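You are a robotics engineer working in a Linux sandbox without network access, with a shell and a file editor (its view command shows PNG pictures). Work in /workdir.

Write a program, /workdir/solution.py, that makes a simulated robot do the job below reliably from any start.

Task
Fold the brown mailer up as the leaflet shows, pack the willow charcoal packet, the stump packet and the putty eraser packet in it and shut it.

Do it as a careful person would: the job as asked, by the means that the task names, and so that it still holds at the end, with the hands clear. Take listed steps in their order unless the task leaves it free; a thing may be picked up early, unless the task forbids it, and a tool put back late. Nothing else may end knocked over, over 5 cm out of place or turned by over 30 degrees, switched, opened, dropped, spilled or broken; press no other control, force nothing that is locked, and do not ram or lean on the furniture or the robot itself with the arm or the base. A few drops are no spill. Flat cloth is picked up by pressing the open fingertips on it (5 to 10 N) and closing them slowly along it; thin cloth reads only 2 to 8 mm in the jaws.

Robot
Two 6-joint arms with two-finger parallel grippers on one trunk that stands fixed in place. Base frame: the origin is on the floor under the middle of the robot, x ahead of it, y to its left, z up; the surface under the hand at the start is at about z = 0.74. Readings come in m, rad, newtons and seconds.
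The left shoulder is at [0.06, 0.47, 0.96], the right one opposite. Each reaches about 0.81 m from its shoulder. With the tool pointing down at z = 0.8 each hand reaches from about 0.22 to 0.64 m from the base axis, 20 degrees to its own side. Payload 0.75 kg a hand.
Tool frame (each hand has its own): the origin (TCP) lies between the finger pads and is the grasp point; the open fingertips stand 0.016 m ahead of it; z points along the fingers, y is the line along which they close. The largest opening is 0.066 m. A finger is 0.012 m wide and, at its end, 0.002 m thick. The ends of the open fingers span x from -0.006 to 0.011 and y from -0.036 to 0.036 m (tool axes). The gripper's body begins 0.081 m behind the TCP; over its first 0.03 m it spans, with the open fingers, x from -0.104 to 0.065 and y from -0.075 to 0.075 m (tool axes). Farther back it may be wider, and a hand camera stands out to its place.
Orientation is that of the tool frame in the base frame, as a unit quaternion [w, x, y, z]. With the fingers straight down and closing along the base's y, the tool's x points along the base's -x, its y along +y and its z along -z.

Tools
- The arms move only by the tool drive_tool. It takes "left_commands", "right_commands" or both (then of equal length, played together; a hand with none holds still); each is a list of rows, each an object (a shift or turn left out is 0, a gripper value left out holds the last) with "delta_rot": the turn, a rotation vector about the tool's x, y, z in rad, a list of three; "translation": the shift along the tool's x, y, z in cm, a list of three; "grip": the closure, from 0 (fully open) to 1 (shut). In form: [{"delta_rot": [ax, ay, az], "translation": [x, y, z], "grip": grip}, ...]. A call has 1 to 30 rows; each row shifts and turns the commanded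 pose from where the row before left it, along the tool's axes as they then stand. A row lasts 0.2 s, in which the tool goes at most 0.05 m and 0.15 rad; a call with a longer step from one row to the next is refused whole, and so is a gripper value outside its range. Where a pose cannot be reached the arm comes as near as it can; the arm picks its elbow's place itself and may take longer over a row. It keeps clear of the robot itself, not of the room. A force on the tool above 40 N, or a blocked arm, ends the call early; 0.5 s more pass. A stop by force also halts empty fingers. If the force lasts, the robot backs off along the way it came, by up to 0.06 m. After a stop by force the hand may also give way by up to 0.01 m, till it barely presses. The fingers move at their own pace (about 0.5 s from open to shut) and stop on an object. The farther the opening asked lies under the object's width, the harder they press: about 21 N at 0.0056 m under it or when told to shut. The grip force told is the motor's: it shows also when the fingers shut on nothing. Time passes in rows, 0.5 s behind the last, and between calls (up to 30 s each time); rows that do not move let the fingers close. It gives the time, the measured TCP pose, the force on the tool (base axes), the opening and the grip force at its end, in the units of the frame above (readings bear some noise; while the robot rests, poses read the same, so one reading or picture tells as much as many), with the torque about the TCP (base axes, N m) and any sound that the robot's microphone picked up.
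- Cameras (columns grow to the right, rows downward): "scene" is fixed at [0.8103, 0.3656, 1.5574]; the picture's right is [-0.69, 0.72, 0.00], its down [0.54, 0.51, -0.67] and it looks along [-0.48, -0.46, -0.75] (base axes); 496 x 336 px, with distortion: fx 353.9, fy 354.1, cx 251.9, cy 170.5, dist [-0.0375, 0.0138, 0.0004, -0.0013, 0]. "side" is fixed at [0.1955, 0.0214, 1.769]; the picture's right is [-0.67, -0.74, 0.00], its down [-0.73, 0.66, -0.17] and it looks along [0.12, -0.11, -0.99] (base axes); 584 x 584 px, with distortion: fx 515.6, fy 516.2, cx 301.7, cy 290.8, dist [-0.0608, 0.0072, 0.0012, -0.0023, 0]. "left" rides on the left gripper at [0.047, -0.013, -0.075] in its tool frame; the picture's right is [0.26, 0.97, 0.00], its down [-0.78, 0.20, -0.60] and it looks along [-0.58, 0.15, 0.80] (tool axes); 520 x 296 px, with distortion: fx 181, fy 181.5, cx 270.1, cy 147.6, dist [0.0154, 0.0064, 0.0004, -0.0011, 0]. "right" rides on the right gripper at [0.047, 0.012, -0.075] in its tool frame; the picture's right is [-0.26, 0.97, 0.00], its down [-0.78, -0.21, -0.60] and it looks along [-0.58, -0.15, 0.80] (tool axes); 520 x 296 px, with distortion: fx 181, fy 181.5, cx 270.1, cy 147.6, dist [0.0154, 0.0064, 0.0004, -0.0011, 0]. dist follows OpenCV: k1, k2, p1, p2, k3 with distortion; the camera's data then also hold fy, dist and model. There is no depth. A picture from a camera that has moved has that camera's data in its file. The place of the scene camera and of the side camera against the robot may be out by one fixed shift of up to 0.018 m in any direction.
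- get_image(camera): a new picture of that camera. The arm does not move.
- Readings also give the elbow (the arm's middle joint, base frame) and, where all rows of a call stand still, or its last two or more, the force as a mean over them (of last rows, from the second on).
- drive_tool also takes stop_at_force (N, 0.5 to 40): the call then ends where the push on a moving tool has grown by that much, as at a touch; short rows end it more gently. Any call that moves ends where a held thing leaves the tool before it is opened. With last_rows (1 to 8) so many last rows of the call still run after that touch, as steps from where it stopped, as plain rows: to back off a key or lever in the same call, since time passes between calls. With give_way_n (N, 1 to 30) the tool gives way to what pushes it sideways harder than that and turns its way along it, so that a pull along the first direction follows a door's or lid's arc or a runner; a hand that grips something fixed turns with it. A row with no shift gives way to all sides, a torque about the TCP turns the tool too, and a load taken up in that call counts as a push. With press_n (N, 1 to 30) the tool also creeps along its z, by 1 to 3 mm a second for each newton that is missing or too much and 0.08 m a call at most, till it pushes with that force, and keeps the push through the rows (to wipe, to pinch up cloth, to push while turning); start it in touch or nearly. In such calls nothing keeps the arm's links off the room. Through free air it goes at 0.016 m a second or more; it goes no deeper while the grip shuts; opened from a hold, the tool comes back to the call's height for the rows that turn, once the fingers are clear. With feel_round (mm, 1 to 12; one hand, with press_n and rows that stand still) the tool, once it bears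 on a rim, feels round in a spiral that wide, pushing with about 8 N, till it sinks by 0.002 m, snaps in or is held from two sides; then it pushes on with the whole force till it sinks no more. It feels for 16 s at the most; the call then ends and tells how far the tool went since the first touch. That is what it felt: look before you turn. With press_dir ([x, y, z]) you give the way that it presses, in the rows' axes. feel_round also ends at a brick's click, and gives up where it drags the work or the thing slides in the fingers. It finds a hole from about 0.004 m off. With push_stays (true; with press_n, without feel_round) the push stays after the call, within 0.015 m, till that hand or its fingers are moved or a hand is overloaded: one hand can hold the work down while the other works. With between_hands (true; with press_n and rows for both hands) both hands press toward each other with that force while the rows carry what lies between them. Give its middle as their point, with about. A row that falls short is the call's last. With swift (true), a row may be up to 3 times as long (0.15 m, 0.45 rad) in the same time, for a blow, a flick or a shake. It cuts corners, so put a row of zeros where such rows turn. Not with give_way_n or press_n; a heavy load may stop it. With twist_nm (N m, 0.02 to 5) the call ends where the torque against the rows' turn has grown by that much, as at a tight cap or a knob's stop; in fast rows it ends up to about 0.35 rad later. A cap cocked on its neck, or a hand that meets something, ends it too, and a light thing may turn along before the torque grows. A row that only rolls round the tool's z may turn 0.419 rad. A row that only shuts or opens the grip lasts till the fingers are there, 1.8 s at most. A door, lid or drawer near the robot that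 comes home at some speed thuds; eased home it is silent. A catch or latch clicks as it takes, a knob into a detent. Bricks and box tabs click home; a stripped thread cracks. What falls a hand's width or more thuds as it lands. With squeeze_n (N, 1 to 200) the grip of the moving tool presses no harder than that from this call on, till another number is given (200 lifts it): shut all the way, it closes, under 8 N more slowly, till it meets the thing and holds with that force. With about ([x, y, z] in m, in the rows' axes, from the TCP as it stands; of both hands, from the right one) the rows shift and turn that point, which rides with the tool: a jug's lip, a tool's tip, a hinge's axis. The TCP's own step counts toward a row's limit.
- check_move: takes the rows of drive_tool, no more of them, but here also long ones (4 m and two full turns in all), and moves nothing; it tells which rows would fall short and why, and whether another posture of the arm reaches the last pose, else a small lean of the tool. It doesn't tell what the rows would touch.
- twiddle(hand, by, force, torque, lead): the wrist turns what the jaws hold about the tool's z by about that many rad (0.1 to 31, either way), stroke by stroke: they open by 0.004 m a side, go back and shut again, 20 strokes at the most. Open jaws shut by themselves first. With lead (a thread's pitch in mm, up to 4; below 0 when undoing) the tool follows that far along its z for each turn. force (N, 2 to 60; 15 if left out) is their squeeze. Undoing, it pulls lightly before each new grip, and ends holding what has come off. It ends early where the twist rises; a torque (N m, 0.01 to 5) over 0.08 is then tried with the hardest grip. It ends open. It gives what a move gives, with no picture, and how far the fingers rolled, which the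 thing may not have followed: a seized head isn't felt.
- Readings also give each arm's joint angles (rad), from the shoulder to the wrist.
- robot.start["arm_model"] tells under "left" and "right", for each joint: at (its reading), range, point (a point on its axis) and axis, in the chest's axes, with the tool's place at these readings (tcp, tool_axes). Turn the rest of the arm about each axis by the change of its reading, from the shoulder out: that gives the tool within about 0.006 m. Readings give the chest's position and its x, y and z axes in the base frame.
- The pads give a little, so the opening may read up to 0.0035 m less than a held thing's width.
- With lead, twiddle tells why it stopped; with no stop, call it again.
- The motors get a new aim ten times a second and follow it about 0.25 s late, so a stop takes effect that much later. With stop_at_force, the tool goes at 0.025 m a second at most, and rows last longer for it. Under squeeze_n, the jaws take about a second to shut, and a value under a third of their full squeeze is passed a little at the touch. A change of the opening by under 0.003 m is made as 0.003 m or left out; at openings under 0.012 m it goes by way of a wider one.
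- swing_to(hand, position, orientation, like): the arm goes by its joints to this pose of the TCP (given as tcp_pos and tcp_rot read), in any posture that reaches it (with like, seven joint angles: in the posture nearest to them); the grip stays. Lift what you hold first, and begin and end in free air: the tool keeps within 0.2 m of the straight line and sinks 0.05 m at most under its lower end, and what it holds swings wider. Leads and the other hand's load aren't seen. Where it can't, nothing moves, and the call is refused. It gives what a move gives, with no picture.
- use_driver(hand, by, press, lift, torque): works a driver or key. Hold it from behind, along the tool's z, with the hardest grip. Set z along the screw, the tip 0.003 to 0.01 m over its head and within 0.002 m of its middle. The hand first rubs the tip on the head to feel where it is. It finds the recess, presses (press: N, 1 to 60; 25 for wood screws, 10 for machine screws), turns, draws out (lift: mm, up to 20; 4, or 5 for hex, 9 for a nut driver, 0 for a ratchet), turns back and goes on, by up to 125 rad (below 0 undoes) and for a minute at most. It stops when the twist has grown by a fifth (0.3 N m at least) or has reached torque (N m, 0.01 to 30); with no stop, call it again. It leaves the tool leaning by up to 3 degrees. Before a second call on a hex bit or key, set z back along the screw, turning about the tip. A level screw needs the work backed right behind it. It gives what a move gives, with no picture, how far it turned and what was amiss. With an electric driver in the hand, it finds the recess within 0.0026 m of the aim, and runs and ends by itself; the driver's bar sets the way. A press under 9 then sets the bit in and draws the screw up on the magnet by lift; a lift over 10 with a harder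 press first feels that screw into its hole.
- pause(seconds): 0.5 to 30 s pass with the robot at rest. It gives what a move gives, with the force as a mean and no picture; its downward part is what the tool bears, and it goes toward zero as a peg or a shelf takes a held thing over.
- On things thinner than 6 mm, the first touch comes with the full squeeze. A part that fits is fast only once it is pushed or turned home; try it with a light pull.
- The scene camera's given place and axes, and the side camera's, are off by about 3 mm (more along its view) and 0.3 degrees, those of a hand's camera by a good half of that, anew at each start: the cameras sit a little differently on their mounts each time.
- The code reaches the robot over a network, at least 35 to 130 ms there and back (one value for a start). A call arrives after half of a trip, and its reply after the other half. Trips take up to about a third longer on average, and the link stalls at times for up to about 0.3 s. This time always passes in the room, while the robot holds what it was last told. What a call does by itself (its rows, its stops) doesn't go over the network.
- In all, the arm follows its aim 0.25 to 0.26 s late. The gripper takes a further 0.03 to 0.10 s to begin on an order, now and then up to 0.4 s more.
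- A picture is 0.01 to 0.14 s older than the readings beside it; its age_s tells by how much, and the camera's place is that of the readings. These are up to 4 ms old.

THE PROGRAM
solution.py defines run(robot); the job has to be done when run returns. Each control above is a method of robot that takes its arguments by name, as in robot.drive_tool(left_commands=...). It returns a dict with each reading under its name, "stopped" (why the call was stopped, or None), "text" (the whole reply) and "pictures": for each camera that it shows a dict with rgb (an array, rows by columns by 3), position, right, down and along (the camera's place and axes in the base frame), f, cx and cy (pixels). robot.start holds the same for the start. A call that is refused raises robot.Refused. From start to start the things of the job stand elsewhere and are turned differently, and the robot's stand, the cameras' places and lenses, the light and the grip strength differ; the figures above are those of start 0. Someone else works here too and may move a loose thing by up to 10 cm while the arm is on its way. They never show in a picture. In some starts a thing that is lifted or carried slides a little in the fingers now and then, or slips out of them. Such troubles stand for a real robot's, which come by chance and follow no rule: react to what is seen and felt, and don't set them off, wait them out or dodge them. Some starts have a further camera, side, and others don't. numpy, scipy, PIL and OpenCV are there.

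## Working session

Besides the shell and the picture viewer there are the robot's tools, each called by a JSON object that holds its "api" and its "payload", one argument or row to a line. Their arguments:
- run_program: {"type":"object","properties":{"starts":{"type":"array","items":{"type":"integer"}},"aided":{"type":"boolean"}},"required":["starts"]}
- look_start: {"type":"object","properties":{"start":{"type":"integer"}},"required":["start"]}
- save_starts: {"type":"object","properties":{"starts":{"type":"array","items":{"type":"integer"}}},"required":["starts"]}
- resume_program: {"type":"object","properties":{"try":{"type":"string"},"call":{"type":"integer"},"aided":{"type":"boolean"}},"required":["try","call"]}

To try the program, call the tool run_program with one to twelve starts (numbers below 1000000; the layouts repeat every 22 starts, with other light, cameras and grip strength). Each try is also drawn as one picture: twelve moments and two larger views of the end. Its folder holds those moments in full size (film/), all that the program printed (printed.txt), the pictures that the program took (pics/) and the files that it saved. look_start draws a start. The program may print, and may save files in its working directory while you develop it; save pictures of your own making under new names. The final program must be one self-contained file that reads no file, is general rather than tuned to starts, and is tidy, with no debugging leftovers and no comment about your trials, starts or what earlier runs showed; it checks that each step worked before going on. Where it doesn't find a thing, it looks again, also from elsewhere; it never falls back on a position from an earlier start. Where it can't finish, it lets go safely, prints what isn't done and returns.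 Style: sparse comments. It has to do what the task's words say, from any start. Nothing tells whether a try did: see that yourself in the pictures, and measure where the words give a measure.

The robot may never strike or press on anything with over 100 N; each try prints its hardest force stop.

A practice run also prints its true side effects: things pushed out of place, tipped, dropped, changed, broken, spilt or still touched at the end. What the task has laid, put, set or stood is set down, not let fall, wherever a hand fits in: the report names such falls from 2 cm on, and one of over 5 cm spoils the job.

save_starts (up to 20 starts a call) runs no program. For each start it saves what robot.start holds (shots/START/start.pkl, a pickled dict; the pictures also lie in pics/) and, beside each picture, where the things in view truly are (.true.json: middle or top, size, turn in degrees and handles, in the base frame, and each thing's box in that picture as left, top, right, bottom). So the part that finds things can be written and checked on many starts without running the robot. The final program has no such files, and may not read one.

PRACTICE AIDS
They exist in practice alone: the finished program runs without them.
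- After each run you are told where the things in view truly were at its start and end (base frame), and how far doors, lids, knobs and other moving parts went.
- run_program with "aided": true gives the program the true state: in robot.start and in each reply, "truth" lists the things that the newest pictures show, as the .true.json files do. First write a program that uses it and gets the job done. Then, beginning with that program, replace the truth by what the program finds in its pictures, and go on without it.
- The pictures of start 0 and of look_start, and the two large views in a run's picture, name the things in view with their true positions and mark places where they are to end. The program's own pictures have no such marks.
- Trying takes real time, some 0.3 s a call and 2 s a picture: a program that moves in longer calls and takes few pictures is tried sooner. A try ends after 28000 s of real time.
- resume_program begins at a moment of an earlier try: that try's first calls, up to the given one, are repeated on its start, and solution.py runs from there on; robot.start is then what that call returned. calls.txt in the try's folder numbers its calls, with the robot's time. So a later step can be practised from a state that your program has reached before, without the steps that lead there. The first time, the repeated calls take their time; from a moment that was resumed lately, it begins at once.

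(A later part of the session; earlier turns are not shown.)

{"api": "run_program", "payload": {
  "starts": [66,67,68,69,70,71,72,73,74,75,76,77],
  "aided": true
}}

```text
start 66: the program ran to its end; ended at 712 s after 369 calls; force stops 2, the hardest at 48 N; side effects: none; picture: runs/093_start66/film.png
truly, at the start (base frame, m): brown mailer middle [0.308, 0.128, 0.741], turned -89.0 degrees; willow charcoal packet middle [0.372, -0.363, 0.766], turned -179.0 degrees; brown mailer inside top [0.312, 0.128, 0.743], turned -89.0 degrees; stump packet middle [0.37, -0.278, 0.766], turned -179.0 degrees; putty eraser packet middle [0.369, -0.193, 0.766], turned -179.0 degrees; brown mailer right outer wall middle [0.311, 0.008, 0.741], turned to -0.0 degrees (shut 90.0, open 0.0); brown mailer right back ear middle [0.392, 0.022, 0.741], turned to 0.0 degrees (shut 90.0, open 0.0); brown mailer right wall top middle [0.311, -0.027, 0.741], turned to -0.0 degrees (shut 90.0, open 0.0); brown mailer back wall middle [0.391, 0.13, 0.741], turned to -0.0 degrees (shut 90.0, open 0.0); brown mailer right inner wall middle [0.312, -0.061, 0.741], turned to -0.0 degrees (shut 90.0, open 0.0); brown mailer right front ear middle [0.229, 0.019, 0.741], turned to -0.0 degrees (shut 90.0, open 0.0); brown mailer right lid wing middle [0.475, 0.031, 0.741], turned to 0.0 degrees (shut 90.0, open 0.0); brown mailer front wall middle [0.226, 0.126, 0.741], turned to 0.0 degrees (shut 90.0, open 0.0); brown mailer lid middle [0.473, 0.131, 0.741], turned to -0.0 degrees (shut 90.0, open 0.0); goods board middle [0.37, -0.278, 0.749], turned -179.0 degrees; brown mailer left back ear middle [0.388, 0.237, 0.741], turned to 0.0 degrees (shut 90.0, open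 0.0)
truly, at the end (base frame, m): brown mailer middle [0.36, 0.126, 0.741], turned -96.0 degrees; willow charcoal packet middle [0.372, -0.363, 0.766], turned -179.0 degrees; brown mailer inside top [0.364, 0.125, 0.743], turned -96.0 degrees; stump packet middle [0.37, -0.278, 0.766], turned -179.0 degrees; putty eraser packet middle [0.369, -0.193, 0.766], turned -179.0 degrees; brown mailer left inner wall middle [0.376, 0.264, 0.823], turned to 18.1 degrees (shut 90.0, open 0.0); goods board middle [0.37, -0.278, 0.749], turned -179.0 degrees; brown mailer left wall top middle [0.375, 0.258, 0.79], turned to 17.6 degrees (shut 90.0, open 0.0); brown mailer left outer wall middle [0.372, 0.235, 0.764], turned to 46.2 degrees (shut 90.0, open 0.0); brown mailer left front ear middle [0.338, 0.21, 0.773], turned to 99.9 degrees (shut 90.0, open 0.0); brown mailer left lid wing middle [0.454, 0.216, 0.85], turned to -1.4 degrees (shut 90.0, open 0.0)
truly, parts that move: brown mailer right outer wall turns from 90 (shut) to 0 (open) degrees: -0 at the start, -0 to 3 on the way, -0 at the end; brown mailer right back ear turns from 90 (shut) to 0 (open) degrees: 0 at the start, -11.8 to 0.1 on the way, -0.2 at the end; brown mailer right wall top turns from 90 (shut) to 0 (open) degrees: -0 at the start, -0 to 1.4 on the way, 1 at the end; brown mailer back wall turns from 90 (shut) to 0 (open) degrees: -0 at the start, -0 to 143.2 on the way, 73.6 at the end; brown mailer right inner wall turns from 90 (shut) to 0 (open) degrees: -0 at the start, -0.1 to 1.1 on the way, 1.1 at the end; brown mailer right front ear turns from 90 (shut) to 0 (open) degrees: -0 at the start, -20.4 to 0.7 on the way, -8.8 at the end; brown mailer right lid wing turns from 90 (shut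) to 0 (open) degrees: 0 at the start, -0.2 to 1.4 on the way, 1.3 at the end; brown mailer front wall turns from 90 (shut) to 0 (open) degrees: 0 at the start, -0.4 to 145.4 on the way, 86.8 at the end
rolling in the left wall: injected
rolling in the left wall: the left arm was held up (stopped in row 5 (left hand): the force on the tool passed its limit at 48 N (the readings are from after the stop); the commanded pose is now the measured one)
rolling in the left wall: the left arm was held up (stopped in row 5 (left hand): the force on the tool passed its limit at 42 N (the readings are from after the stop); the commanded pose is now the measured one)

start 67: the program ran to its end; ended at 854 s after 425 calls; force stops 1, the hardest at 40 N; side effects: mailer right side is still touched; mailer right inner is still touched; picture: runs/093_start67/film.png
truly, at the start (base frame, m): brown mailer middle [0.321, 0.181, 0.741], turned -93.0 degrees; willow charcoal packet middle [0.428, -0.164, 0.766], turned 99.0 degrees; brown mailer inside top [0.325, 0.181, 0.743], turned -93.0 degrees; stump packet middle [0.512, -0.15, 0.766], turned 99.0 degrees; putty eraser packet middle [0.595, -0.137, 0.766], turned 99.0 degrees; brown mailer right outer wall middle [0.315, 0.061, 0.741], turned to -0.0 degrees (shut 90.0, open 0.0); brown mailer back wall middle [0.404, 0.177, 0.741], turned to -0.0 degrees (shut 90.0, open 0.0); brown mailer right inner wall middle [0.312, -0.008, 0.741], turned to -0.0 degrees (shut 90.0, open 0.0); brown mailer front wall middle [0.238, 0.185, 0.741], turned to 0.0 degrees (shut 90.0, open 0.0); brown mailer right back ear middle [0.397, 0.07, 0.741], turned to 0.0 degrees (shut 90.0, open 0.0); brown mailer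 right front ear middle [0.235, 0.077, 0.741], turned to -0.0 degrees (shut 90.0, open 0.0); brown mailer right wall top middle [0.314, 0.026, 0.741], turned to -0.0 degrees (shut 90.0, open 0.0); brown mailer left outer wall middle [0.327, 0.301, 0.741], turned to -0.0 degrees (shut 90.0, open 0.0); goods board middle [0.512, -0.15, 0.749], turned 99.0 degrees; brown mailer lid middle [0.485, 0.173, 0.741], turned to -0.0 degrees (shut 90.0, open 0.0); brown mailer left back ear middle [0.407, 0.284, 0.741], turned to 0.0 degrees (shut 90.0, open 0.0)
truly, at the end (base frame, m): brown mailer middle [0.314, -0.567, 0.864], turned 144.0 degrees; willow charcoal packet middle [0.428, -0.164, 0.766], turned 99.0 degrees; brown mailer inside top [0.31, -0.567, 0.862], turned 144.0 degrees; stump packet middle [0.505, -0.187, 0.766], turned 108.0 degrees; putty eraser packet middle [0.595, -0.137, 0.766], turned 99.0 degrees; brown mailer right inner wall middle [0.251, -0.56, 0.997], turned to 42.6 degrees (shut 90.0, open 0.0); brown mailer right wall top middle [0.26, -0.529, 1.002], turned to 68.6 degrees (shut 90.0, open 0.0); brown mailer right outer wall middle [0.273, -0.536, 0.972], turned to -2.4 degrees (shut 90.0, open 0.0); brown mailer right front ear middle [0.296, -0.582, 0.956], turned to 88.4 degrees (shut 90.0, open 0.0); brown mailer right back ear middle [0.248, -0.563, 0.931], turned to 90.7 degrees (shut 90.0, open 0.0); brown mailer right lid wing middle [0.189, -0.627, 0.943], turned to 0.0 degrees (shut 90.0, open 0.0); brown mailer front wall middle [0.345, -0.612, 0.888], turned to 90.9 degrees (shut 90.0, open 0.0); brown mailer back wall middle [0.258, -0.578, 0.845], turned to 89.5 degrees (shut 90.0, open 0.0); brown mailer lid middle [0.224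, -0.652, 0.853], turned to 0.3 degrees (shut 90.0, open 0.0); brown mailer left inner wall middle [0.329, -0.617, 0.793], turned to 93.8 degrees (shut 90.0, open 0.0); brown mailer tuck flap middle [0.193, -0.723, 0.86], turned to -0.0 degrees (shut 90.0, open 0.0)
truly, parts that move: brown mailer right outer wall turns from 90 (shut) to 0 (open) degrees: -0 at the start, -2.4 to 90.5 on the way, -2.4 at the end; brown mailer back wall turns from 90 (shut) to 0 (open) degrees: -0 at the start, -0 to 143.4 on the way, 89.5 at the end; brown mailer right inner wall turns from 90 (shut) to 0 (open) degrees: -0 at the start, -0.1 to 49.9 on the way, 42.6 at the end; brown mailer front wall turns from 90 (shut) to 0 (open) degrees: 0 at the start, 0 to 145.2 on the way, 90.9 at the end; brown mailer right back ear turns from 90 (shut) to 0 (open) degrees: 0 at the start, -12.2 to 160.8 on the way, 90.7 at the end; brown mailer right front ear turns from 90 (shut) to 0 (open) degrees: -0 at the start, -19.7 to 154.3 on the way, 88.4 at the end; brown mailer right wall top turns from 90 (shut) to 0 (open) degrees: -0 at the start, -0 to 98.5 on the way, 68.6 at the end; brown mailer left outer wall turns from 90 (shut) to 0 (open) degrees: -0 at the start, -0 to 90.7 on the way, 89.6 at the end
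rolling in the right wall: injected
rolling in the right wall: the mailer does not look as it should
rolling in the right wall: the mailer does not look as it should
rolling in the right wall: the mailer does not look as it should
rolling in the right wall: the mailer does not look as it should
rolling in the right wall: the mailer does not look as it should
rolling in the right wall: the mailer does not look as it should

start 68: the program ran to its end; ended at 1352 s after 728 calls; force stops 0; side effects: none; picture: runs/093_start68/film.png
truly, at the start (base frame, m): brown mailer middle [0.344, 0.077, 0.741], turned -51.0 degrees; willow charcoal packet middle [0.464, -0.286, 0.766], turned -89.0 degrees; brown mailer inside top [0.347, 0.079, 0.743], turned -51.0 degrees; stump packet middle [0.379, -0.287, 0.766], turned -89.0 degrees; putty eraser packet middle [0.294, -0.288, 0.766], turned -89.0 degrees; goods board middle [0.379, -0.287, 0.749], turned -89.0 degrees; brown mailer front wall middle [0.279, 0.025, 0.741], turned to 0.0 degrees (shut 90.0, open 0.0); brown mailer right outer wall middle [0.419, -0.016, 0.741], turned to -0.0 degrees (shut 90.0, open 0.0); brown mailer right front ear middle [0.348, -0.058, 0.741], turned to -0.0 degrees (shut 90.0, open 0.0); brown mailer back wall middle [0.408, 0.129, 0.741], turned to -0.0 degrees (shut 90.0, open 0.0); brown mailer right wall top middle [0.441, -0.043, 0.741], turned to -0.0 degrees (shut 90.0, open 0.0); brown mailer right back ear middle [0.475, 0.045, 0.741], turned to 0.0 degrees (shut 90.0, open 0.0); brown mailer right inner wall middle [0.463, -0.07, 0.741], turned to -0.0 degrees (shut 90.0, open 0.0); brown mailer left front ear middle [0.212, 0.109, 0.741],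 turned to -0.0 degrees (shut 90.0, open 0.0); brown mailer left outer wall middle [0.268, 0.17, 0.741], turned to -0.0 degrees (shut 90.0, open 0.0); brown mailer left back ear middle [0.339, 0.212, 0.741], turned to 0.0 degrees (shut 90.0, open 0.0)
truly, at the end (base frame, m): brown mailer middle [0.38, 0.097, 0.741], turned -103.0 degrees; willow charcoal packet middle [0.375, 0.101, 0.751], turned -104.0 degrees; stump packet middle [0.374, 0.098, 0.767], turned -104.0 degrees; putty eraser packet middle [0.373, 0.1, 0.783], turned -104.0 degrees; goods board middle [0.379, -0.287, 0.749], turned -89.0 degrees
truly, parts that move: brown mailer front wall turns from 90 (shut) to 0 (open) degrees: 0 at the start, -1.6 to 145.3 on the way, 89.2 at the end; brown mailer right outer wall turns from 90 (shut) to 0 (open) degrees: -0 at the start, -0 to 90.5 on the way, 89.6 at the end; brown mailer right front ear turns from 90 (shut) to 0 (open) degrees: -0 at the start, -20.1 to 154.7 on the way, 89.5 at the end; brown mailer back wall turns from 90 (shut) to 0 (open) degrees: -0 at the start, -0 to 143.5 on the way, 91.2 at the end; brown mailer right wall top turns from 90 (shut) to 0 (open) degrees: -0 at the start, -0 to 98.8 on the way, 93.6 at the end; brown mailer right back ear turns from 90 (shut) to 0 (open) degrees: 0 at the start, -12.1 to 157.3 on the way, 89.5 at the end; brown mailer right inner wall turns from 90 (shut) to 0 (open) degrees: -0 at the start, -0 to 109.7 on the way, 85.7 at the end; brown mailer left front ear turns from 90 (shut) to 0 (open) degrees: -0 at the start, -20.4 to 158.4 on the way, 89.5 at the end
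rolling in the left wall: injected
packing the willow charcoal packet: the willow charcoal packet is not where it was
packing the stump packet: injected

start 69: the program ran to its end; ended at 1450 s after 741 calls; force stops 0; side effects: none; picture: runs/093_start69/film.png
truly, at the start (base frame, m): brown mailer middle [0.35, 0.109, 0.741], turned -90.0 degrees; willow charcoal packet middle [0.382, -0.224, 0.766], turned 31.0 degrees; brown mailer inside top [0.354, 0.109, 0.743], turned -90.0 degrees; stump packet middle [0.426, -0.297, 0.766], turned 31.0 degrees; putty eraser packet middle [0.47, -0.37, 0.766], turned 31.0 degrees; goods board middle [0.426, -0.297, 0.749], turned 31.0 degrees; brown mailer right outer wall middle [0.351, -0.011, 0.741], turned to -0.0 degrees (shut 90.0, open 0.0); brown mailer back wall middle [0.433, 0.109, 0.741], turned to -0.0 degrees (shut 90.0, open 0.0); brown mailer front wall middle [0.267, 0.108, 0.741], turned to 0.0 degrees (shut 90.0, open 0.0); brown mailer right back ear middle [0.432, 0.002, 0.741], turned to 0.0 degrees (shut 90.0, open 0.0); brown mailer right front ear middle [0.269, 0.001, 0.741], turned to -0.0 degrees (shut 90.0, open 0.0); brown mailer right inner wall middle [0.351, -0.08, 0.741], turned to -0.0 degrees (shut 90.0, open 0.0); brown mailer right wall top middle [0.351, -0.046, 0.741], turned to -0.0 degrees (shut 90.0, open 0.0); brown mailer left outer wall middle [0.349, 0.229, 0.741], turned to -0.0 degrees (shut 90.0, open 0.0); brown mailer left back ear middle [0.431, 0.217, 0.741], turned to 0.0 degrees (shut 90.0, open 0.0); brown mailer left front ear middle [0.268, 0.216, 0.741], turned to -0.0 degrees (shut 90.0, open 0.0)
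truly, at the end (base frame, m): brown mailer middle [0.407, 0.091, 0.741], turned -113.0 degrees; willow charcoal packet middle [0.402, 0.095, 0.751], turned -114.0 degrees; brown mailer inside top [0.411, 0.09, 0.743], turned -113.0 degrees; stump packet middle [0.402, 0.093, 0.767], turned -113.0 degrees; putty eraser packet middle [0.402, 0.094, 0.783], turned -113.0 degrees; goods board middle [0.426, -0.297, 0.749], turned 31.0 degrees
truly, parts that move: brown mailer right outer wall turns from 90 (shut) to 0 (open) degrees: -0 at the start, -0 to 90.5 on the way, 89.6 at the end; brown mailer back wall turns from 90 (shut) to 0 (open) degrees: -0 at the start, -0 to 142.4 on the way, 91.2 at the end; brown mailer front wall turns from 90 (shut) to 0 (open) degrees: 0 at the start, -0.9 to 145 on the way, 89.2 at the end; brown mailer right back ear turns from 90 (shut) to 0 (open) degrees: 0 at the start, -9.7 to 154.1 on the way, 89.5 at the end; brown mailer right front ear turns from 90 (shut) to 0 (open) degrees: -0 at the start, -19.3 to 155 on the way, 89.4 at the end; brown mailer right inner wall turns from 90 (shut) to 0 (open) degrees: -0 at the start, -0.3 to 109.2 on the way, 88.2 at the end; brown mailer right wall top turns from 90 (shut) to 0 (open) degrees: -0 at the start, -0 to 98.3 on the way, 91.2 at the end; brown mailer left outer wall turns from 90 (shut) to 0 (open) degrees: -0 at the start, -0 to 90.4 on the way, 89.6 at the end
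rolling in the right wall: injected
folding the lid panel: injected
folding the lid panel: the right arm cannot reach [390.  44. 854.]
folding the lid panel: the right arm cannot reach [399.  44. 854.]

start 70: the program ran to its end; ended at 1255 s after 640 calls; force stops 0; side effects: none; picture: runs/093_start70/film.png
truly, at the start (base frame, m): brown mailer middle [0.397, 0.272, 0.741], turned -61.0 degrees; willow charcoal packet middle [0.517, -0.208, 0.766], turned -102.0 degrees; brown mailer inside top [0.401, 0.274, 0.743], turned -61.0 degrees; stump packet middle [0.434, -0.19, 0.766], turned -102.0 degrees; putty eraser packet middle [0.351, -0.172, 0.766], turned -102.0 degrees; brown mailer front wall middle [0.325, 0.233, 0.741], turned to 0.0 degrees (shut 90.0, open 0.0); brown mailer right outer wall middle [0.455, 0.167, 0.741], turned to -0.0 degrees (shut 90.0, open 0.0); brown mailer right front ear middle [0.377, 0.139, 0.741], turned to -0.0 degrees (shut 90.0, open 0.0); brown mailer right wall top middle [0.471, 0.136, 0.741], turned to -0.0 degrees (shut 90.0, open 0.0); brown mailer back wall middle [0.47, 0.312, 0.741], turned to -0.0 degrees (shut 90.0, open 0.0); brown mailer right back ear middle [0.52, 0.217, 0.741], turned to 0.0 degrees (shut 90.0, open 0.0); brown mailer right inner wall middle [0.488, 0.107, 0.741], turned to -0.0 degrees (shut 90.0, open 0.0); brown mailer left front ear middle [0.274, 0.328, 0.741], turned to -0.0 degrees (shut 90.0, open 0.0); brown mailer left outer wall middle [0.34, 0.378, 0.741], turned to -0.0 degrees (shut 90.0, open 0.0); brown mailer left back ear middle [0.417, 0.406, 0.741], turned to 0.0 degrees (shut 90.0, open 0.0); brown mailer lid middle [0.541, 0.351,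 0.741], turned to -0.0 degrees (shut 90.0, open 0.0)
truly, at the end (base frame, m): brown mailer middle [0.376, 0.105, 0.741], turned -100.0 degrees; willow charcoal packet middle [0.369, 0.095, 0.751], turned -101.0 degrees; brown mailer inside top [0.38, 0.104, 0.743], turned -100.0 degrees; stump packet middle [0.369, 0.108, 0.767], turned -102.0 degrees; putty eraser packet middle [0.37, 0.11, 0.783], turned -102.0 degrees; brown mailer left wall top middle [0.39, 0.189, 0.804], turned to 94.7 degrees (shut 90.0, open 0.0); brown mailer left lid wing middle [0.386, 0.181, 0.809], turned to 92.2 degrees (shut 90.0, open 0.0); brown mailer left front ear middle [0.362, 0.194, 0.772], turned to 89.5 degrees (shut 90.0, open 0.0); brown mailer left outer wall middle [0.391, 0.192, 0.773], turned to 89.6 degrees (shut 90.0, open 0.0); brown mailer left inner wall middle [0.39, 0.185, 0.773], turned to 84.7 degrees (shut 90.0, open 0.0)
truly, parts that move: brown mailer front wall turns from 90 (shut) to 0 (open) degrees: 0 at the start, 0 to 145.2 on the way, 90 at the end; brown mailer right outer wall turns from 90 (shut) to 0 (open) degrees: -0 at the start, -0 to 90.5 on the way, 89.6 at the end; brown mailer right front ear turns from 90 (shut) to 0 (open) degrees: -0 at the start, -19.9 to 154.5 on the way, 89.4 at the end; brown mailer right wall top turns from 90 (shut) to 0 (open) degrees: -0 at the start, -0 to 98 on the way, 88.3 at the end; brown mailer back wall turns from 90 (shut) to 0 (open) degrees: -0 at the start, -0 to 142.6 on the way, 90.2 at the end; brown mailer right back ear turns from 90 (shut) to 0 (open) degrees: 0 at the start, -10.7 to 150.9 on the way, 89.4 at the end; brown mailer right inner wall turns from 90 (shut) to 0 (open) degrees: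 -0 at the start, -0.1 to 109.1 on the way, 91 at the end; brown mailer left front ear turns from 90 (shut) to 0 (open) degrees: -0 at the start, -22.1 to 156.7 on the way, 89.5 at the end
packing the willow charcoal packet: injected

start 71: the program ran to its end; ended at 925 s after 495 calls; force stops 0; side effects: none; picture: runs/093_start71/film.png
truly, at the start (base frame, m): brown mailer middle [0.404, 0.217, 0.741], turned -92.0 degrees; willow charcoal packet middle [0.368, -0.125, 0.766], turned 8.0 degrees; brown mailer inside top [0.408, 0.216, 0.743], turned -92.0 degrees; stump packet middle [0.379, -0.21, 0.766], turned 8.0 degrees; putty eraser packet middle [0.39, -0.294, 0.766], turned 8.0 degrees; goods board middle [0.379, -0.21, 0.749], turned 8.0 degrees; brown mailer right front ear middle [0.318, 0.112, 0.741], turned to -0.0 degrees (shut 90.0, open 0.0); brown mailer front wall middle [0.321, 0.22, 0.741], turned to 0.0 degrees (shut 90.0, open 0.0); brown mailer right outer wall middle [0.399, 0.097, 0.741], turned to -0.0 degrees (shut 90.0, open 0.0); brown mailer right wall top middle [0.398, 0.062, 0.741], turned to -0.0 degrees (shut 90.0, open 0.0); brown mailer right inner wall middle [0.397, 0.028, 0.741], turned to -0.0 degrees (shut 90.0, open 0.0); brown mailer right back ear middle [0.481, 0.106, 0.741], turned to 0.0 degrees (shut 90.0, open 0.0); brown mailer back wall middle [0.487, 0.213, 0.741], turned to -0.0 degrees (shut 90.0, open 0.0); brown mailer left front ear middle [0.326, 0.327, 0.741], turned to -0.0 degrees (shut 90.0, open 0.0); brown mailer left outer wall middle [0.408, 0.336, 0.741], turned to -0.0 degrees (shut 90.0, open 0.0); brown mailer left back ear middle [0.489, 0.321, 0.741],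 turned to 0.0 degrees (shut 90.0, open 0.0)
truly, at the end (base frame, m): brown mailer middle [0.383, 0.09, 0.742], turned -97.0 degrees; willow charcoal packet middle [0.368, -0.125, 0.766], turned 8.0 degrees; brown mailer inside top [0.387, 0.09, 0.743], turned -97.0 degrees; stump packet middle [0.379, -0.21, 0.766], turned 8.0 degrees; putty eraser packet middle [0.39, -0.294, 0.766], turned 8.0 degrees; goods board middle [0.379, -0.21, 0.749], turned 8.0 degrees
truly, parts that move: brown mailer right front ear turns from 90 (shut) to 0 (open) degrees: -0 at the start, -20.2 to 155.1 on the way, 89.5 at the end; brown mailer front wall turns from 90 (shut) to 0 (open) degrees: 0 at the start, 0 to 145.3 on the way, 90.9 at the end; brown mailer right outer wall turns from 90 (shut) to 0 (open) degrees: -0 at the start, -0 to 90.5 on the way, 89.6 at the end; brown mailer right wall top turns from 90 (shut) to 0 (open) degrees: -0 at the start, -0 to 98.7 on the way, 92 at the end; brown mailer right inner wall turns from 90 (shut) to 0 (open) degrees: -0 at the start, -0 to 108.6 on the way, 87.3 at the end; brown mailer right back ear turns from 90 (shut) to 0 (open) degrees: 0 at the start, -13.8 to 150.9 on the way, 89.4 at the end; brown mailer back wall turns from 90 (shut) to 0 (open) degrees: -0 at the start, -0 to 144.3 on the way, 89.5 at the end; brown mailer left front ear turns from 90 (shut) to 0 (open) degrees: -0 at the start, -21.6 to 163.3 on the way, 89.5 at the end
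packing the willow charcoal packet: the willow charcoal packet is not where it was
packing the willow charcoal packet: the willow charcoal packet is not where it was
packing the willow charcoal packet: the willow charcoal packet is not where it was
packing the willow charcoal packet: the willow charcoal packet is not where it was

start 72: the program ran to its end; ended at 1274 s after 661 calls; force stops 0; side effects: none; picture: runs/093_start72/film.png
truly, at the start (base frame, m): brown mailer middle [0.311, 0.045, 0.741], turned -90.0 degrees; willow charcoal packet middle [0.506, -0.397, 0.766], turned -151.0 degrees; brown mailer inside top [0.315, 0.045, 0.743], turned -90.0 degrees; stump packet middle [0.464, -0.323, 0.766], turned -151.0 degrees; putty eraser packet middle [0.422, -0.249, 0.766], turned -151.0 degrees; goods board middle [0.464, -0.323, 0.749], turned -151.0 degrees; brown mailer front wall middle [0.229, 0.045, 0.741], turned to 0.0 degrees (shut 90.0, open 0.0); brown mailer right front ear middle [0.23, -0.063, 0.741], turned to -0.0 degrees (shut 90.0, open 0.0); brown mailer right outer wall middle [0.311, -0.075, 0.741], turned to -0.0 degrees (shut 90.0, open 0.0); brown mailer right wall top middle [0.311, -0.11, 0.741], turned to -0.0 degrees (shut 90.0, open 0.0); brown mailer back wall middle [0.395, 0.044, 0.741], turned to -0.0 degrees (shut 90.0, open 0.0); brown mailer right back ear middle [0.393, -0.063, 0.741], turned to 0.0 degrees (shut 90.0, open 0.0); brown mailer right inner wall middle [0.311, -0.144, 0.741], turned to -0.0 degrees (shut 90.0, open 0.0); brown mailer left front ear middle [0.23, 0.152, 0.741], turned to -0.0 degrees (shut 90.0, open 0.0); brown mailer left outer wall middle [0.311,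 0.165, 0.741], turned to -0.0 degrees (shut 90.0, open 0.0); brown mailer left back ear middle [0.393, 0.152, 0.741], turned to 0.0 degrees (shut 90.0, open 0.0)
truly, at the end (base frame, m): brown mailer middle [0.387, 0.104, 0.741], turned -108.0 degrees; willow charcoal packet middle [0.385, 0.111, 0.751], turned 71.0 degrees; brown mailer inside top [0.391, 0.103, 0.743], turned -108.0 degrees; stump packet middle [0.381, 0.106, 0.767], turned 71.0 degrees; putty eraser packet middle [0.383, 0.106, 0.783], turned 72.0 degrees; goods board middle [0.464, -0.323, 0.749], turned -151.0 degrees
truly, parts that move: brown mailer front wall turns from 90 (shut) to 0 (open) degrees: 0 at the start, 0 to 145.1 on the way, 89.2 at the end; brown mailer right front ear turns from 90 (shut) to 0 (open) degrees: -0 at the start, -19.5 to 154.3 on the way, 89.5 at the end; brown mailer right outer wall turns from 90 (shut) to 0 (open) degrees: -0 at the start, -0 to 90.5 on the way, 89.6 at the end; brown mailer right wall top turns from 90 (shut) to 0 (open) degrees: -0 at the start, -0 to 98.7 on the way, 93.7 at the end; brown mailer back wall turns from 90 (shut) to 0 (open) degrees: -0 at the start, -0 to 143.1 on the way, 91.2 at the end; brown mailer right back ear turns from 90 (shut) to 0 (open) degrees: 0 at the start, -11.8 to 160.1 on the way, 89.5 at the end; brown mailer right inner wall turns from 90 (shut) to 0 (open) degrees: -0 at the start, -0.1 to 109.8 on the way, 85.6 at the end; brown mailer left front ear turns from 90 (shut) to 0 (open) degrees: -0 at the start, -20.7 to 163.1 on the way, 89.4 at the end
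packing the putty eraser packet: injected
folding the left wing panel: injected

start 73: the program ran to its end; ended at 1228 s after 622 calls; force stops 0; side effects: none; picture: runs/093_start73/film.png
truly, at the start (base frame, m): brown mailer middle [0.399, 0.201, 0.741], turned -68.0 degrees; willow charcoal packet middle [0.345, -0.272, 0.766], turned 97.0 degrees; brown mailer inside top [0.403, 0.202, 0.743], turned -68.0 degrees; stump packet middle [0.429, -0.262, 0.766], turned 97.0 degrees; putty eraser packet middle [0.514, -0.251, 0.766], turned 97.0 degrees; goods board middle [0.429, -0.262, 0.749], turned 97.0 degrees; brown mailer right front ear middle [0.364, 0.071, 0.741], turned to -0.0 degrees (shut 90.0, open 0.0); brown mailer front wall middle [0.323, 0.17, 0.741], turned to 0.0 degrees (shut 90.0, open 0.0); brown mailer right outer wall middle [0.444, 0.09, 0.741], turned to -0.0 degrees (shut 90.0, open 0.0); brown mailer left front ear middle [0.283, 0.27, 0.741], turned to -0.0 degrees (shut 90.0, open 0.0); brown mailer right wall top middle [0.457, 0.057, 0.741], turned to -0.0 degrees (shut 90.0, open 0.0); brown mailer right inner wall middle [0.47, 0.026, 0.741], turned to -0.0 degrees (shut 90.0, open 0.0); brown mailer left outer wall middle [0.354, 0.312, 0.741], turned to -0.0 degrees (shut 90.0, open 0.0); brown mailer right back ear middle [0.515, 0.132, 0.741], turned to 0.0 degrees (shut 90.0, open 0.0); brown mailer back wall middle [0.476, 0.232, 0.741], turned to -0.0 degrees (shut 90.0, open 0.0); brown mailer left wall top middle [0.341, 0.344, 0.741], turned to -0.0 degrees (shut 90.0, open 0.0)
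truly, at the end (base frame, m): brown mailer middle [0.392, 0.111, 0.741], turned -89.0 degrees; willow charcoal packet middle [0.381, 0.113, 0.751], turned 91.0 degrees; brown mailer inside top [0.396, 0.111, 0.743], turned -89.0 degrees; stump packet middle [0.38, 0.113, 0.767], turned 91.0 degrees; putty eraser packet middle [0.376, 0.114, 0.783], turned 91.0 degrees; goods board middle [0.43, -0.261, 0.749], turned 97.0 degrees; brown mailer left wall top middle [0.39, 0.196, 0.804], turned to 93.7 degrees (shut 90.0, open 0.0); brown mailer left front ear middle [0.36, 0.195, 0.772], turned to 89.5 degrees (shut 90.0, open 0.0); brown mailer left outer wall middle [0.39, 0.199, 0.773], turned to 89.6 degrees (shut 90.0, open 0.0)
truly, parts that move: brown mailer right front ear turns from 90 (shut) to 0 (open) degrees: -0 at the start, -17.8 to 154.8 on the way, 89.5 at the end; brown mailer front wall turns from 90 (shut) to 0 (open) degrees: 0 at the start, 0 to 144.4 on the way, 89.2 at the end; brown mailer right outer wall turns from 90 (shut) to 0 (open) degrees: -0 at the start, -0 to 90.5 on the way, 89.6 at the end; brown mailer left front ear turns from 90 (shut) to 0 (open) degrees: -0 at the start, -21.6 to 155.1 on the way, 89.5 at the end; brown mailer right wall top turns from 90 (shut) to 0 (open) degrees: -0 at the start, -0.1 to 98.4 on the way, 85.4 at the end; brown mailer right inner wall turns from 90 (shut) to 0 (open) degrees: -0 at the start, -0 to 109.3 on the way, 93.9 at the end; brown mailer left outer wall turns from 90 (shut) to 0 (open) degrees: -0 at the start, -0 to 90.5 on the way, 89.6 at the end; brown mailer right back ear turns from 90 (shut) to 0 (open) degrees: 0 at the start, -10.5 to 161 on the way, 89.5 at the end
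folding the lid panel: injected

start 74: the program ran to its end; ended at 1093 s after 568 calls; force stops 0; side effects: none; picture: runs/093_start74/film.png
truly, at the start (base frame, m): brown mailer middle [0.353, 0.026, 0.741], turned -128.0 degrees; willow charcoal packet middle [0.334, -0.309, 0.766], turned 94.0 degrees; brown mailer inside top [0.356, 0.023, 0.743], turned -128.0 degrees; stump packet middle [0.419, -0.303, 0.766], turned 94.0 degrees; putty eraser packet middle [0.504, -0.297, 0.766], turned 94.0 degrees; goods board middle [0.419, -0.303, 0.749], turned 94.0 degrees; brown mailer front wall middle [0.288, 0.077, 0.741], turned to 0.0 degrees (shut 90.0, open 0.0); brown mailer right front ear middle [0.223, -0.008, 0.741], turned to -0.0 degrees (shut 90.0, open 0.0); brown mailer right lid wing middle [0.421, -0.154, 0.741], turned to 0.0 degrees (shut 90.0, open 0.0); brown mailer right outer wall middle [0.279, -0.068, 0.741], turned to -0.0 degrees (shut 90.0, open 0.0); brown mailer right back ear middle [0.351, -0.109, 0.741], turned to 0.0 degrees (shut 90.0, open 0.0); brown mailer right inner wall middle [0.236, -0.123, 0.741], turned to -0.0 degrees (shut 90.0, open 0.0); brown mailer left front ear middle [0.355, 0.161, 0.741], turned to -0.0 degrees (shut 90.0, open 0.0); brown mailer right wall top middle [0.257, -0.096, 0.741], turned to -0.0 degrees (shut 90.0, open 0.0); brown mailer back wall middle [0.419, -0.026, 0.741], turned to -0.0 degrees (shut 90.0, open 0.0); brown mailer left outer wall middle [0.427, 0.12, 0.741], turned to -0.0 degrees (shut 90.0, open 0.0)
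truly, at the end (base frame, m): brown mailer middle [0.385, 0.102, 0.741], turned -96.0 degrees; willow charcoal packet middle [0.38, 0.111, 0.751], turned 85.0 degrees; stump packet middle [0.381, 0.105, 0.767], turned 84.0 degrees; putty eraser packet middle [0.381, 0.106, 0.783], turned 84.0 degrees; goods board middle [0.419, -0.303, 0.749], turned 94.0 degrees; brown mailer left wall top middle [0.394, 0.187, 0.804], turned to 93.6 degrees (shut 90.0, open 0.0); brown mailer left front ear middle [0.365, 0.19, 0.772], turned to 89.5 degrees (shut 90.0, open 0.0); brown mailer left outer wall middle [0.394, 0.19, 0.773], turned to 89.6 degrees (shut 90.0, open 0.0)
truly, parts that move: brown mailer front wall turns from 90 (shut) to 0 (open) degrees: 0 at the start, -0.1 to 144.6 on the way, 89.2 at the end; brown mailer right front ear turns from 90 (shut) to 0 (open) degrees: -0 at the start, -18.3 to 153.7 on the way, 89.5 at the end; brown mailer right lid wing turns from 90 (shut) to 0 (open) degrees: 0 at the start, 0 to 172 on the way, 103.3 at the end; brown mailer right outer wall turns from 90 (shut) to 0 (open) degrees: -0 at the start, -0 to 90.5 on the way, 89.6 at the end; brown mailer right back ear turns from 90 (shut) to 0 (open) degrees: 0 at the start, -9.7 to 157.2 on the way, 89.5 at the end; brown mailer right inner wall turns from 90 (shut) to 0 (open) degrees: -0 at the start, -0.1 to 106.1 on the way, 85.5 at the end; brown mailer left front ear turns from 90 (shut) to 0 (open) degrees: -0 at the start, -22.6 to 152.2 on the way, 89.5 at the end; brown mailer right wall top turns from 90 (shut) to 0 (open) degrees: -0 at the start, -0 to 98.7 on the way, 93.8 at the end

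start 75: the program ran to its end; ended at 1089 s after 561 calls; force stops 0; side effects: none; picture: runs/093_start75/film.png
truly, at the start (base frame, m): brown mailer middle [0.35, 0.115, 0.741], turned -91.0 degrees; willow charcoal packet middle [0.405, -0.318, 0.766], turned 128.0 degrees; brown mailer inside top [0.354, 0.115, 0.743], turned -91.0 degrees; stump packet middle [0.472, -0.266, 0.766], turned 128.0 degrees; putty eraser packet middle [0.539, -0.213, 0.766], turned 128.0 degrees; goods board middle [0.472, -0.266, 0.749], turned 128.0 degrees; brown mailer right outer wall middle [0.347, -0.005, 0.741], turned to -0.0 degrees (shut 90.0, open 0.0); brown mailer right wall top middle [0.346, -0.04, 0.741], turned to -0.0 degrees (shut 90.0, open 0.0); brown mailer right back ear middle [0.429, 0.006, 0.741], turned to 0.0 degrees (shut 90.0, open 0.0); brown mailer right front ear middle [0.266, 0.01, 0.741], turned to -0.0 degrees (shut 90.0, open 0.0); brown mailer right inner wall middle [0.345, -0.073, 0.741], turned to -0.0 degrees (shut 90.0, open 0.0); brown mailer back wall middle [0.433, 0.113, 0.741], turned to -0.0 degrees (shut 90.0, open 0.0); brown mailer front wall middle [0.267, 0.117, 0.741], turned to 0.0 degrees (shut 90.0, open 0.0); brown mailer right lid wing middle [0.512, 0.011, 0.741], turned to 0.0 degrees (shut 90.0, open 0.0); brown mailer lid middle [0.514, 0.111, 0.741], turned to -0.0 degrees (shut 90.0, open 0.0); brown mailer left outer wall middle [0.353, 0.235, 0.741], turned to -0.0 degrees (shut 90.0, open 0.0)
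truly, at the end (base frame, m): brown mailer middle [0.364, 0.116, 0.741], turned -92.0 degrees; willow charcoal packet middle [0.358, 0.119, 0.751], turned 88.0 degrees; stump packet middle [0.361, 0.12, 0.767], turned 87.0 degrees; putty eraser packet middle [0.36, 0.12, 0.783], turned 87.0 degrees; brown mailer left wall top middle [0.366, 0.201, 0.804], turned to 93.7 degrees (shut 90.0, open 0.0); brown mailer left front ear middle [0.337, 0.202, 0.772], turned to 89.5 degrees (shut 90.0, open 0.0); brown mailer left outer wall middle [0.366, 0.204, 0.773], turned to 89.6 degrees (shut 90.0, open 0.0); brown mailer left inner wall middle [0.366, 0.197, 0.773], turned to 85.6 degrees (shut 90.0, open 0.0); goods board middle [0.472, -0.266, 0.749], turned 128.0 degrees; brown mailer left lid wing middle [0.367, 0.193, 0.779], turned to 90.0 degrees (shut 90.0, open 0.0); brown mailer left back ear middle [0.394, 0.2, 0.771], turned to 89.5 degrees (shut 90.0, open 0.0)
truly, parts that move: brown mailer right outer wall turns from 90 (shut) to 0 (open) degrees: -0 at the start, -0 to 90.5 on the way, 89.6 at the end; brown mailer right wall top turns from 90 (shut) to 0 (open) degrees: -0 at the start, -0.1 to 98.5 on the way, 89.8 at the end; brown mailer right back ear turns from 90 (shut) to 0 (open) degrees: 0 at the start, -11.2 to 162.8 on the way, 89.5 at the end; brown mailer right front ear turns from 90 (shut) to 0 (open) degrees: -0 at the start, -22.7 to 155.4 on the way, 89.5 at the end; brown mailer right inner wall turns from 90 (shut) to 0 (open) degrees: -0 at the start, -0 to 109.5 on the way, 89.6 at the end; brown mailer back wall turns from 90 (shut) to 0 (open) degrees: -0 at the start, -0 to 143.2 on the way, 91.2 at the end; brown mailer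 front wall turns from 90 (shut) to 0 (open) degrees: 0 at the start, 0 to 146.3 on the way, 89.2 at the end; brown mailer right lid wing turns from 90 (shut) to 0 (open) degrees: 0 at the start, 0 to 172 on the way, 103.3 at the end

start 76: the program ran to its end; ended at 1149 s after 584 calls; force stops 0; side effects: none; picture: runs/093_start76/film.png
truly, at the start (base frame, m): brown mailer middle [0.347, 0.24, 0.741], turned -87.0 degrees; willow charcoal packet middle [0.527, -0.07, 0.766], turned -18.0 degrees; brown mailer inside top [0.351, 0.24, 0.743], turned -87.0 degrees; stump packet middle [0.501, -0.151, 0.766], turned -18.0 degrees; putty eraser packet middle [0.474, -0.231, 0.766], turned -18.0 degrees; brown mailer back wall middle [0.43, 0.244, 0.741], turned to -0.0 degrees (shut 90.0, open 0.0); brown mailer left back ear middle [0.423, 0.352, 0.741], turned to 0.0 degrees (shut 90.0, open 0.0); brown mailer lid middle [0.511, 0.248, 0.741], turned to -0.0 degrees (shut 90.0, open 0.0); brown mailer right back ear middle [0.434, 0.137, 0.741], turned to 0.0 degrees (shut 90.0, open 0.0); brown mailer left outer wall middle [0.341, 0.36, 0.741], turned to -0.0 degrees (shut 90.0, open 0.0); brown mailer right outer wall middle [0.353, 0.12, 0.741], turned to -0.0 degrees (shut 90.0, open 0.0); brown mailer front wall middle [0.265, 0.236, 0.741], turned to 0.0 degrees (shut 90.0, open 0.0); brown mailer left lid wing middle [0.507, 0.348, 0.741], turned to 0.0 degrees (shut 90.0, open 0.0); brown mailer right lid wing middle [0.516, 0.148, 0.741], turned to 0.0 degrees (shut 90.0, open 0.0); brown mailer left wall top middle [0.34, 0.395, 0.741], turned to -0.0 degrees (shut 90.0, open 0.0); brown mailer right wall top middle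 [0.355, 0.086, 0.741], turned to -0.0 degrees (shut 90.0, open 0.0)
truly, at the end (base frame, m): brown mailer middle [0.392, 0.083, 0.741], turned -100.0 degrees; willow charcoal packet middle [0.387, 0.088, 0.751], turned 79.0 degrees; brown mailer inside top [0.396, 0.083, 0.743], turned -100.0 degrees; stump packet middle [0.383, 0.089, 0.767], turned 80.0 degrees; putty eraser packet middle [0.384, 0.088, 0.783], turned -100.0 degrees
truly, parts that move: brown mailer back wall turns from 90 (shut) to 0 (open) degrees: -0 at the start, -0 to 142.2 on the way, 91.2 at the end; brown mailer left back ear turns from 90 (shut) to 0 (open) degrees: 0 at the start, -22.8 to 148.9 on the way, 89.5 at the end; brown mailer lid turns from 90 (shut) to 0 (open) degrees: -0 at the start, -81 to 91.5 on the way, 91.4 at the end; brown mailer right back ear turns from 90 (shut) to 0 (open) degrees: 0 at the start, -9.6 to 163 on the way, 89.5 at the end; brown mailer left outer wall turns from 90 (shut) to 0 (open) degrees: -0 at the start, -0 to 90.5 on the way, 89.6 at the end; brown mailer right outer wall turns from 90 (shut) to 0 (open) degrees: -0 at the start, -0 to 90.5 on the way, 89.6 at the end; brown mailer front wall turns from 90 (shut) to 0 (open) degrees: 0 at the start, 0 to 144.6 on the way, 89.2 at the end; brown mailer left lid wing turns from 90 (shut) to 0 (open) degrees: 0 at the start, 0 to 147.3 on the way, 89 at the end

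start 77: the program ran to its end; ended at 1157 s after 576 calls; force stops 0; side effects: none; picture: runs/093_start77/film.png
truly, at the start (base frame, m): brown mailer middle [0.404, 0.123, 0.741], turned -85.0 degrees; willow charcoal packet middle [0.483, -0.391, 0.766], turned -137.0 degrees; brown mailer inside top [0.408, 0.124, 0.743], turned -85.0 degrees; stump packet middle [0.425, -0.329, 0.766], turned -137.0 degrees; putty eraser packet middle [0.367, -0.267, 0.766], turned -137.0 degrees; brown mailer right front ear middle [0.332, 0.01, 0.741], turned to -0.0 degrees (shut 90.0, open 0.0); brown mailer front wall middle [0.322, 0.117, 0.741], turned to 0.0 degrees (shut 90.0, open 0.0); brown mailer right outer wall middle [0.414, 0.004, 0.741], turned to -0.0 degrees (shut 90.0, open 0.0); brown mailer right wall top middle [0.417, -0.031, 0.741], turned to -0.0 degrees (shut 90.0, open 0.0); brown mailer right inner wall middle [0.42, -0.065, 0.741], turned to -0.0 degrees (shut 90.0, open 0.0); brown mailer right back ear middle [0.494, 0.023, 0.741], turned to 0.0 degrees (shut 90.0, open 0.0); brown mailer back wall middle [0.487, 0.13, 0.741], turned to -0.0 degrees (shut 90.0, open 0.0); brown mailer left front ear middle [0.314, 0.224, 0.741], turned to -0.0 degrees (shut 90.0, open 0.0); brown mailer left outer wall middle [0.394, 0.243, 0.741], turned to -0.0 degrees (shut 90.0, open 0.0); goods board middle [0.425, -0.329, 0.749], turned -137.0 degrees; brown mailer right lid wing middle [0.576, 0.037, 0.741], turned to 0.0 degrees (shut 90.0, open 0.0)
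truly, at the end (base frame, m): brown mailer middle [0.382, 0.102, 0.741], turned -101.0 degrees; willow charcoal packet middle [0.374, 0.106, 0.751], turned -102.0 degrees; brown mailer inside top [0.386, 0.101, 0.743], turned -101.0 degrees; stump packet middle [0.374, 0.106, 0.767], turned 77.0 degrees; putty eraser packet middle [0.373, 0.109, 0.783], turned 78.0 degrees; goods board middle [0.425, -0.329, 0.749], turned -137.0 degrees; brown mailer left wall top middle [0.398, 0.186, 0.804], turned to 92.0 degrees (shut 90.0, open 0.0); brown mailer left front ear middle [0.369, 0.191, 0.772], turned to 89.4 degrees (shut 90.0, open 0.0)
truly, parts that move: brown mailer right front ear turns from 90 (shut) to 0 (open) degrees: -0 at the start, -19.1 to 154.7 on the way, 89.4 at the end; brown mailer front wall turns from 90 (shut) to 0 (open) degrees: 0 at the start, 0 to 144.9 on the way, 89.3 at the end; brown mailer right outer wall turns from 90 (shut) to 0 (open) degrees: -0 at the start, -0 to 90.5 on the way, 89.6 at the end; brown mailer right wall top turns from 90 (shut) to 0 (open) degrees: -0 at the start, -0 to 98.9 on the way, 92.3 at the end; brown mailer right inner wall turns from 90 (shut) to 0 (open) degrees: -0 at the start, -0 to 108.8 on the way, 87 at the end; brown mailer right back ear turns from 90 (shut) to 0 (open) degrees: 0 at the start, -9.3 to 160 on the way, 89.5 at the end; brown mailer back wall turns from 90 (shut) to 0 (open) degrees: -0 at the start, -0 to 141.8 on the way, 91.1 at the end; brown mailer left front ear turns from 90 (shut) to 0 (open) degrees: -0 at the start, -20.3 to 157.5 on the way, 89.4 at the end
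```

```bash
cd /workdir; for d in runs/093_start*; do echo "== $d"; grep -E "FAULT|TROUBLE|FINISHED|ENDED|stopped" $d/log.txt | cut -c1-200; done
```

```text
== runs/093_start66
FAULT ('rolling in the left', 'down')
TROUBLE #226 rolling in the left wall | Trouble('injected') ['action:314', 'at_side:287', 'roll_side:262', 'tab:124', 'fault:137']
  call 258 ['stopped in row 5 (left hand): the force on the tool passed its limit at 48 N (the readings are from after the stop); the commanded pose is now the measured one']
TROUBLE #258 rolling in the left wall | Trouble('the left arm was held up (stopped in row 5 (left hand): the force on the tool passed its limit at 48 N (the readings are from after the stop); the comm
  call 293 ['stopped in row 5 (left hand): the force on the tool passed its limit at 42 N (the readings are from after the stop); the commanded pose is now the measured one']
TROUBLE #293 rolling in the left wall | Trouble('the left arm was held up (stopped in row 5 (left hand): the force on the tool passed its limit at 42 N (the readings are from after the stop); the comm
  call 347 ['stopped in row 4 (left hand): the held thing left the tool; the commanded pose is now the measured one']
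TROUBLE #360 rolling in the left wall | Trouble('it did not work in several tries') ['left_side:462', 'latch:325', 'achieve:240']
== runs/093_start67
FAULT ('rolling in the right', 'down')
TROUBLE #328 rolling in the right wall | Trouble('injected') ['action:314', 'at_side:287', 'roll_side:262', 'tab:124', 'fault:137']
  call 332 ['stopped in row 6 (right hand): the force on the tool passed its limit at 40 N (the readings are from after the stop); the commanded pose is now the measured one']
TROUBLE #346 rolling in the right wall | Trouble('the mailer does not look as it should') ['inspect:319', 'look:94', 'look:112']
TROUBLE #363 rolling in the right wall | Trouble('the mailer does not look as it should') ['inspect:319', 'look:94', 'look:112']
TROUBLE #378 rolling in the right wall | Trouble('the mailer does not look as it should') ['inspect:319', 'look:94', 'look:112']
TROUBLE #391 rolling in the right wall | Trouble('the mailer does not look as it should') ['inspect:319', 'look:94', 'look:112']
TROUBLE #404 rolling in the right wall | Trouble('the mailer does not look as it should') ['inspect:319', 'look:94', 'look:112']
TROUBLE #417 rolling in the right wall | Trouble('the mailer does not look as it should') ['inspect:319', 'look:94', 'look:112']
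TROUBLE #420 rolling in the right wall | Trouble('it did not work in several tries') ['right_side:470', 'latch:325', 'achieve:240']
== runs/093_start68
FAULT ('rolling in the left', 'shut')
TROUBLE #270 rolling in the left wall | Trouble('injected') ['action:314', 'at_side:287', 'roll_side:270', 'tab:124', 'fault:137']
TROUBLE #446 packing the willow charcoal packet | Trouble('the willow charcoal packet is not where it was') ['<lambda>:395', 'transfer:377']
FAULT ('stump', 'carried', 1)
TROUBLE #518 packing the stump packet | Trouble('injected') ['<lambda>:395', 'transfer:384', 'put:331', 'set_down:317', 'tips:119', 'fault:137']
FINISHED t1343
== runs/093_start69
FAULT ('rolling in the right', 'shut')
TROUBLE #341 rolling in the right wall | Trouble('injected') ['action:314', 'at_side:287', 'roll_side:270', 'tab:124', 'fault:137']
FAULT ('lid panel', 'caged')
TROUBLE #593 folding the lid panel | Trouble('injected') ['close:445', 'fold_tuck:390', 'tuck:130', 'fault:137']
  call 634 ['stopped in row 13 (right hand): the held thing left the tool; the commanded pose is now the measured one']
TROUBLE #638 folding the lid panel | Trouble('the right arm cannot reach [390.  44. 854.]') ['close:443', 'carry:180', 'move:251', 'play:238', 'joints:183']
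TROUBLE #675 folding the lid panel | Trouble('the right arm cannot reach [399.  44. 854.]') ['close:443', 'carry:180', 'move:251', 'play:238', 'joints:183']
FINISHED t1440
== runs/093_start70
FAULT ('willow', 'carried', 1)
TROUBLE #414 packing the willow charcoal packet | Trouble('injected') ['<lambda>:395', 'transfer:384', 'put:331', 'set_down:317', 'tips:119', 'fault:137']
FINISHED t1246
== runs/093_start71
  call 337 ['stopped in row 1 (right hand): the held thing left the tool; the commanded pose is now the measured one']
TROUBLE #370 packing the willow charcoal packet | Trouble('the willow charcoal packet is not where it was') ['<lambda>:395', 'transfer:377']
TROUBLE #403 packing the willow charcoal packet | Trouble('the willow charcoal packet is not where it was') ['<lambda>:395', 'transfer:377']
TROUBLE #437 packing the willow charcoal packet | Trouble('the willow charcoal packet is not where it was') ['<lambda>:395', 'transfer:377']
TROUBLE #470 packing the willow charcoal packet | Trouble('the willow charcoal packet is not where it was') ['<lambda>:395', 'transfer:377']
TROUBLE #481 packing the willow charcoal packet | Trouble('it did not work in several tries') ['packets:475', 'pack:395', 'achieve:240']
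== runs/093_start72
FAULT ('putty', 'carried', 1)
TROUBLE #436 packing the putty eraser packet | Trouble('injected') ['<lambda>:395', 'transfer:384', 'put:331', 'set_down:317', 'tips:119', 'fault:137']
FAULT ('left wing', 'wing 130')
TROUBLE #579 folding the left wing panel | Trouble('injected') ['left_wing:434', 'wing:419', 'fold_wing:357', 'tuck:130', 'fault:137']
FINISHED t1265
== runs/093_start73
FAULT ('lid panel', 'tuck in')
TROUBLE #549 folding the lid panel | Trouble('injected') ['close:447', 'shut_lid:396', 'tuck:130', 'fault:137']
FINISHED t1220
== runs/093_start74
FINISHED t1085
== runs/093_start75
FINISHED t1081
== runs/093_start76
FINISHED t1140
== runs/093_start77
  call 565 ['stopped in row 6 (left hand): the held thing left the tool; the commanded pose is now the measured one']
FINISHED t1147
```

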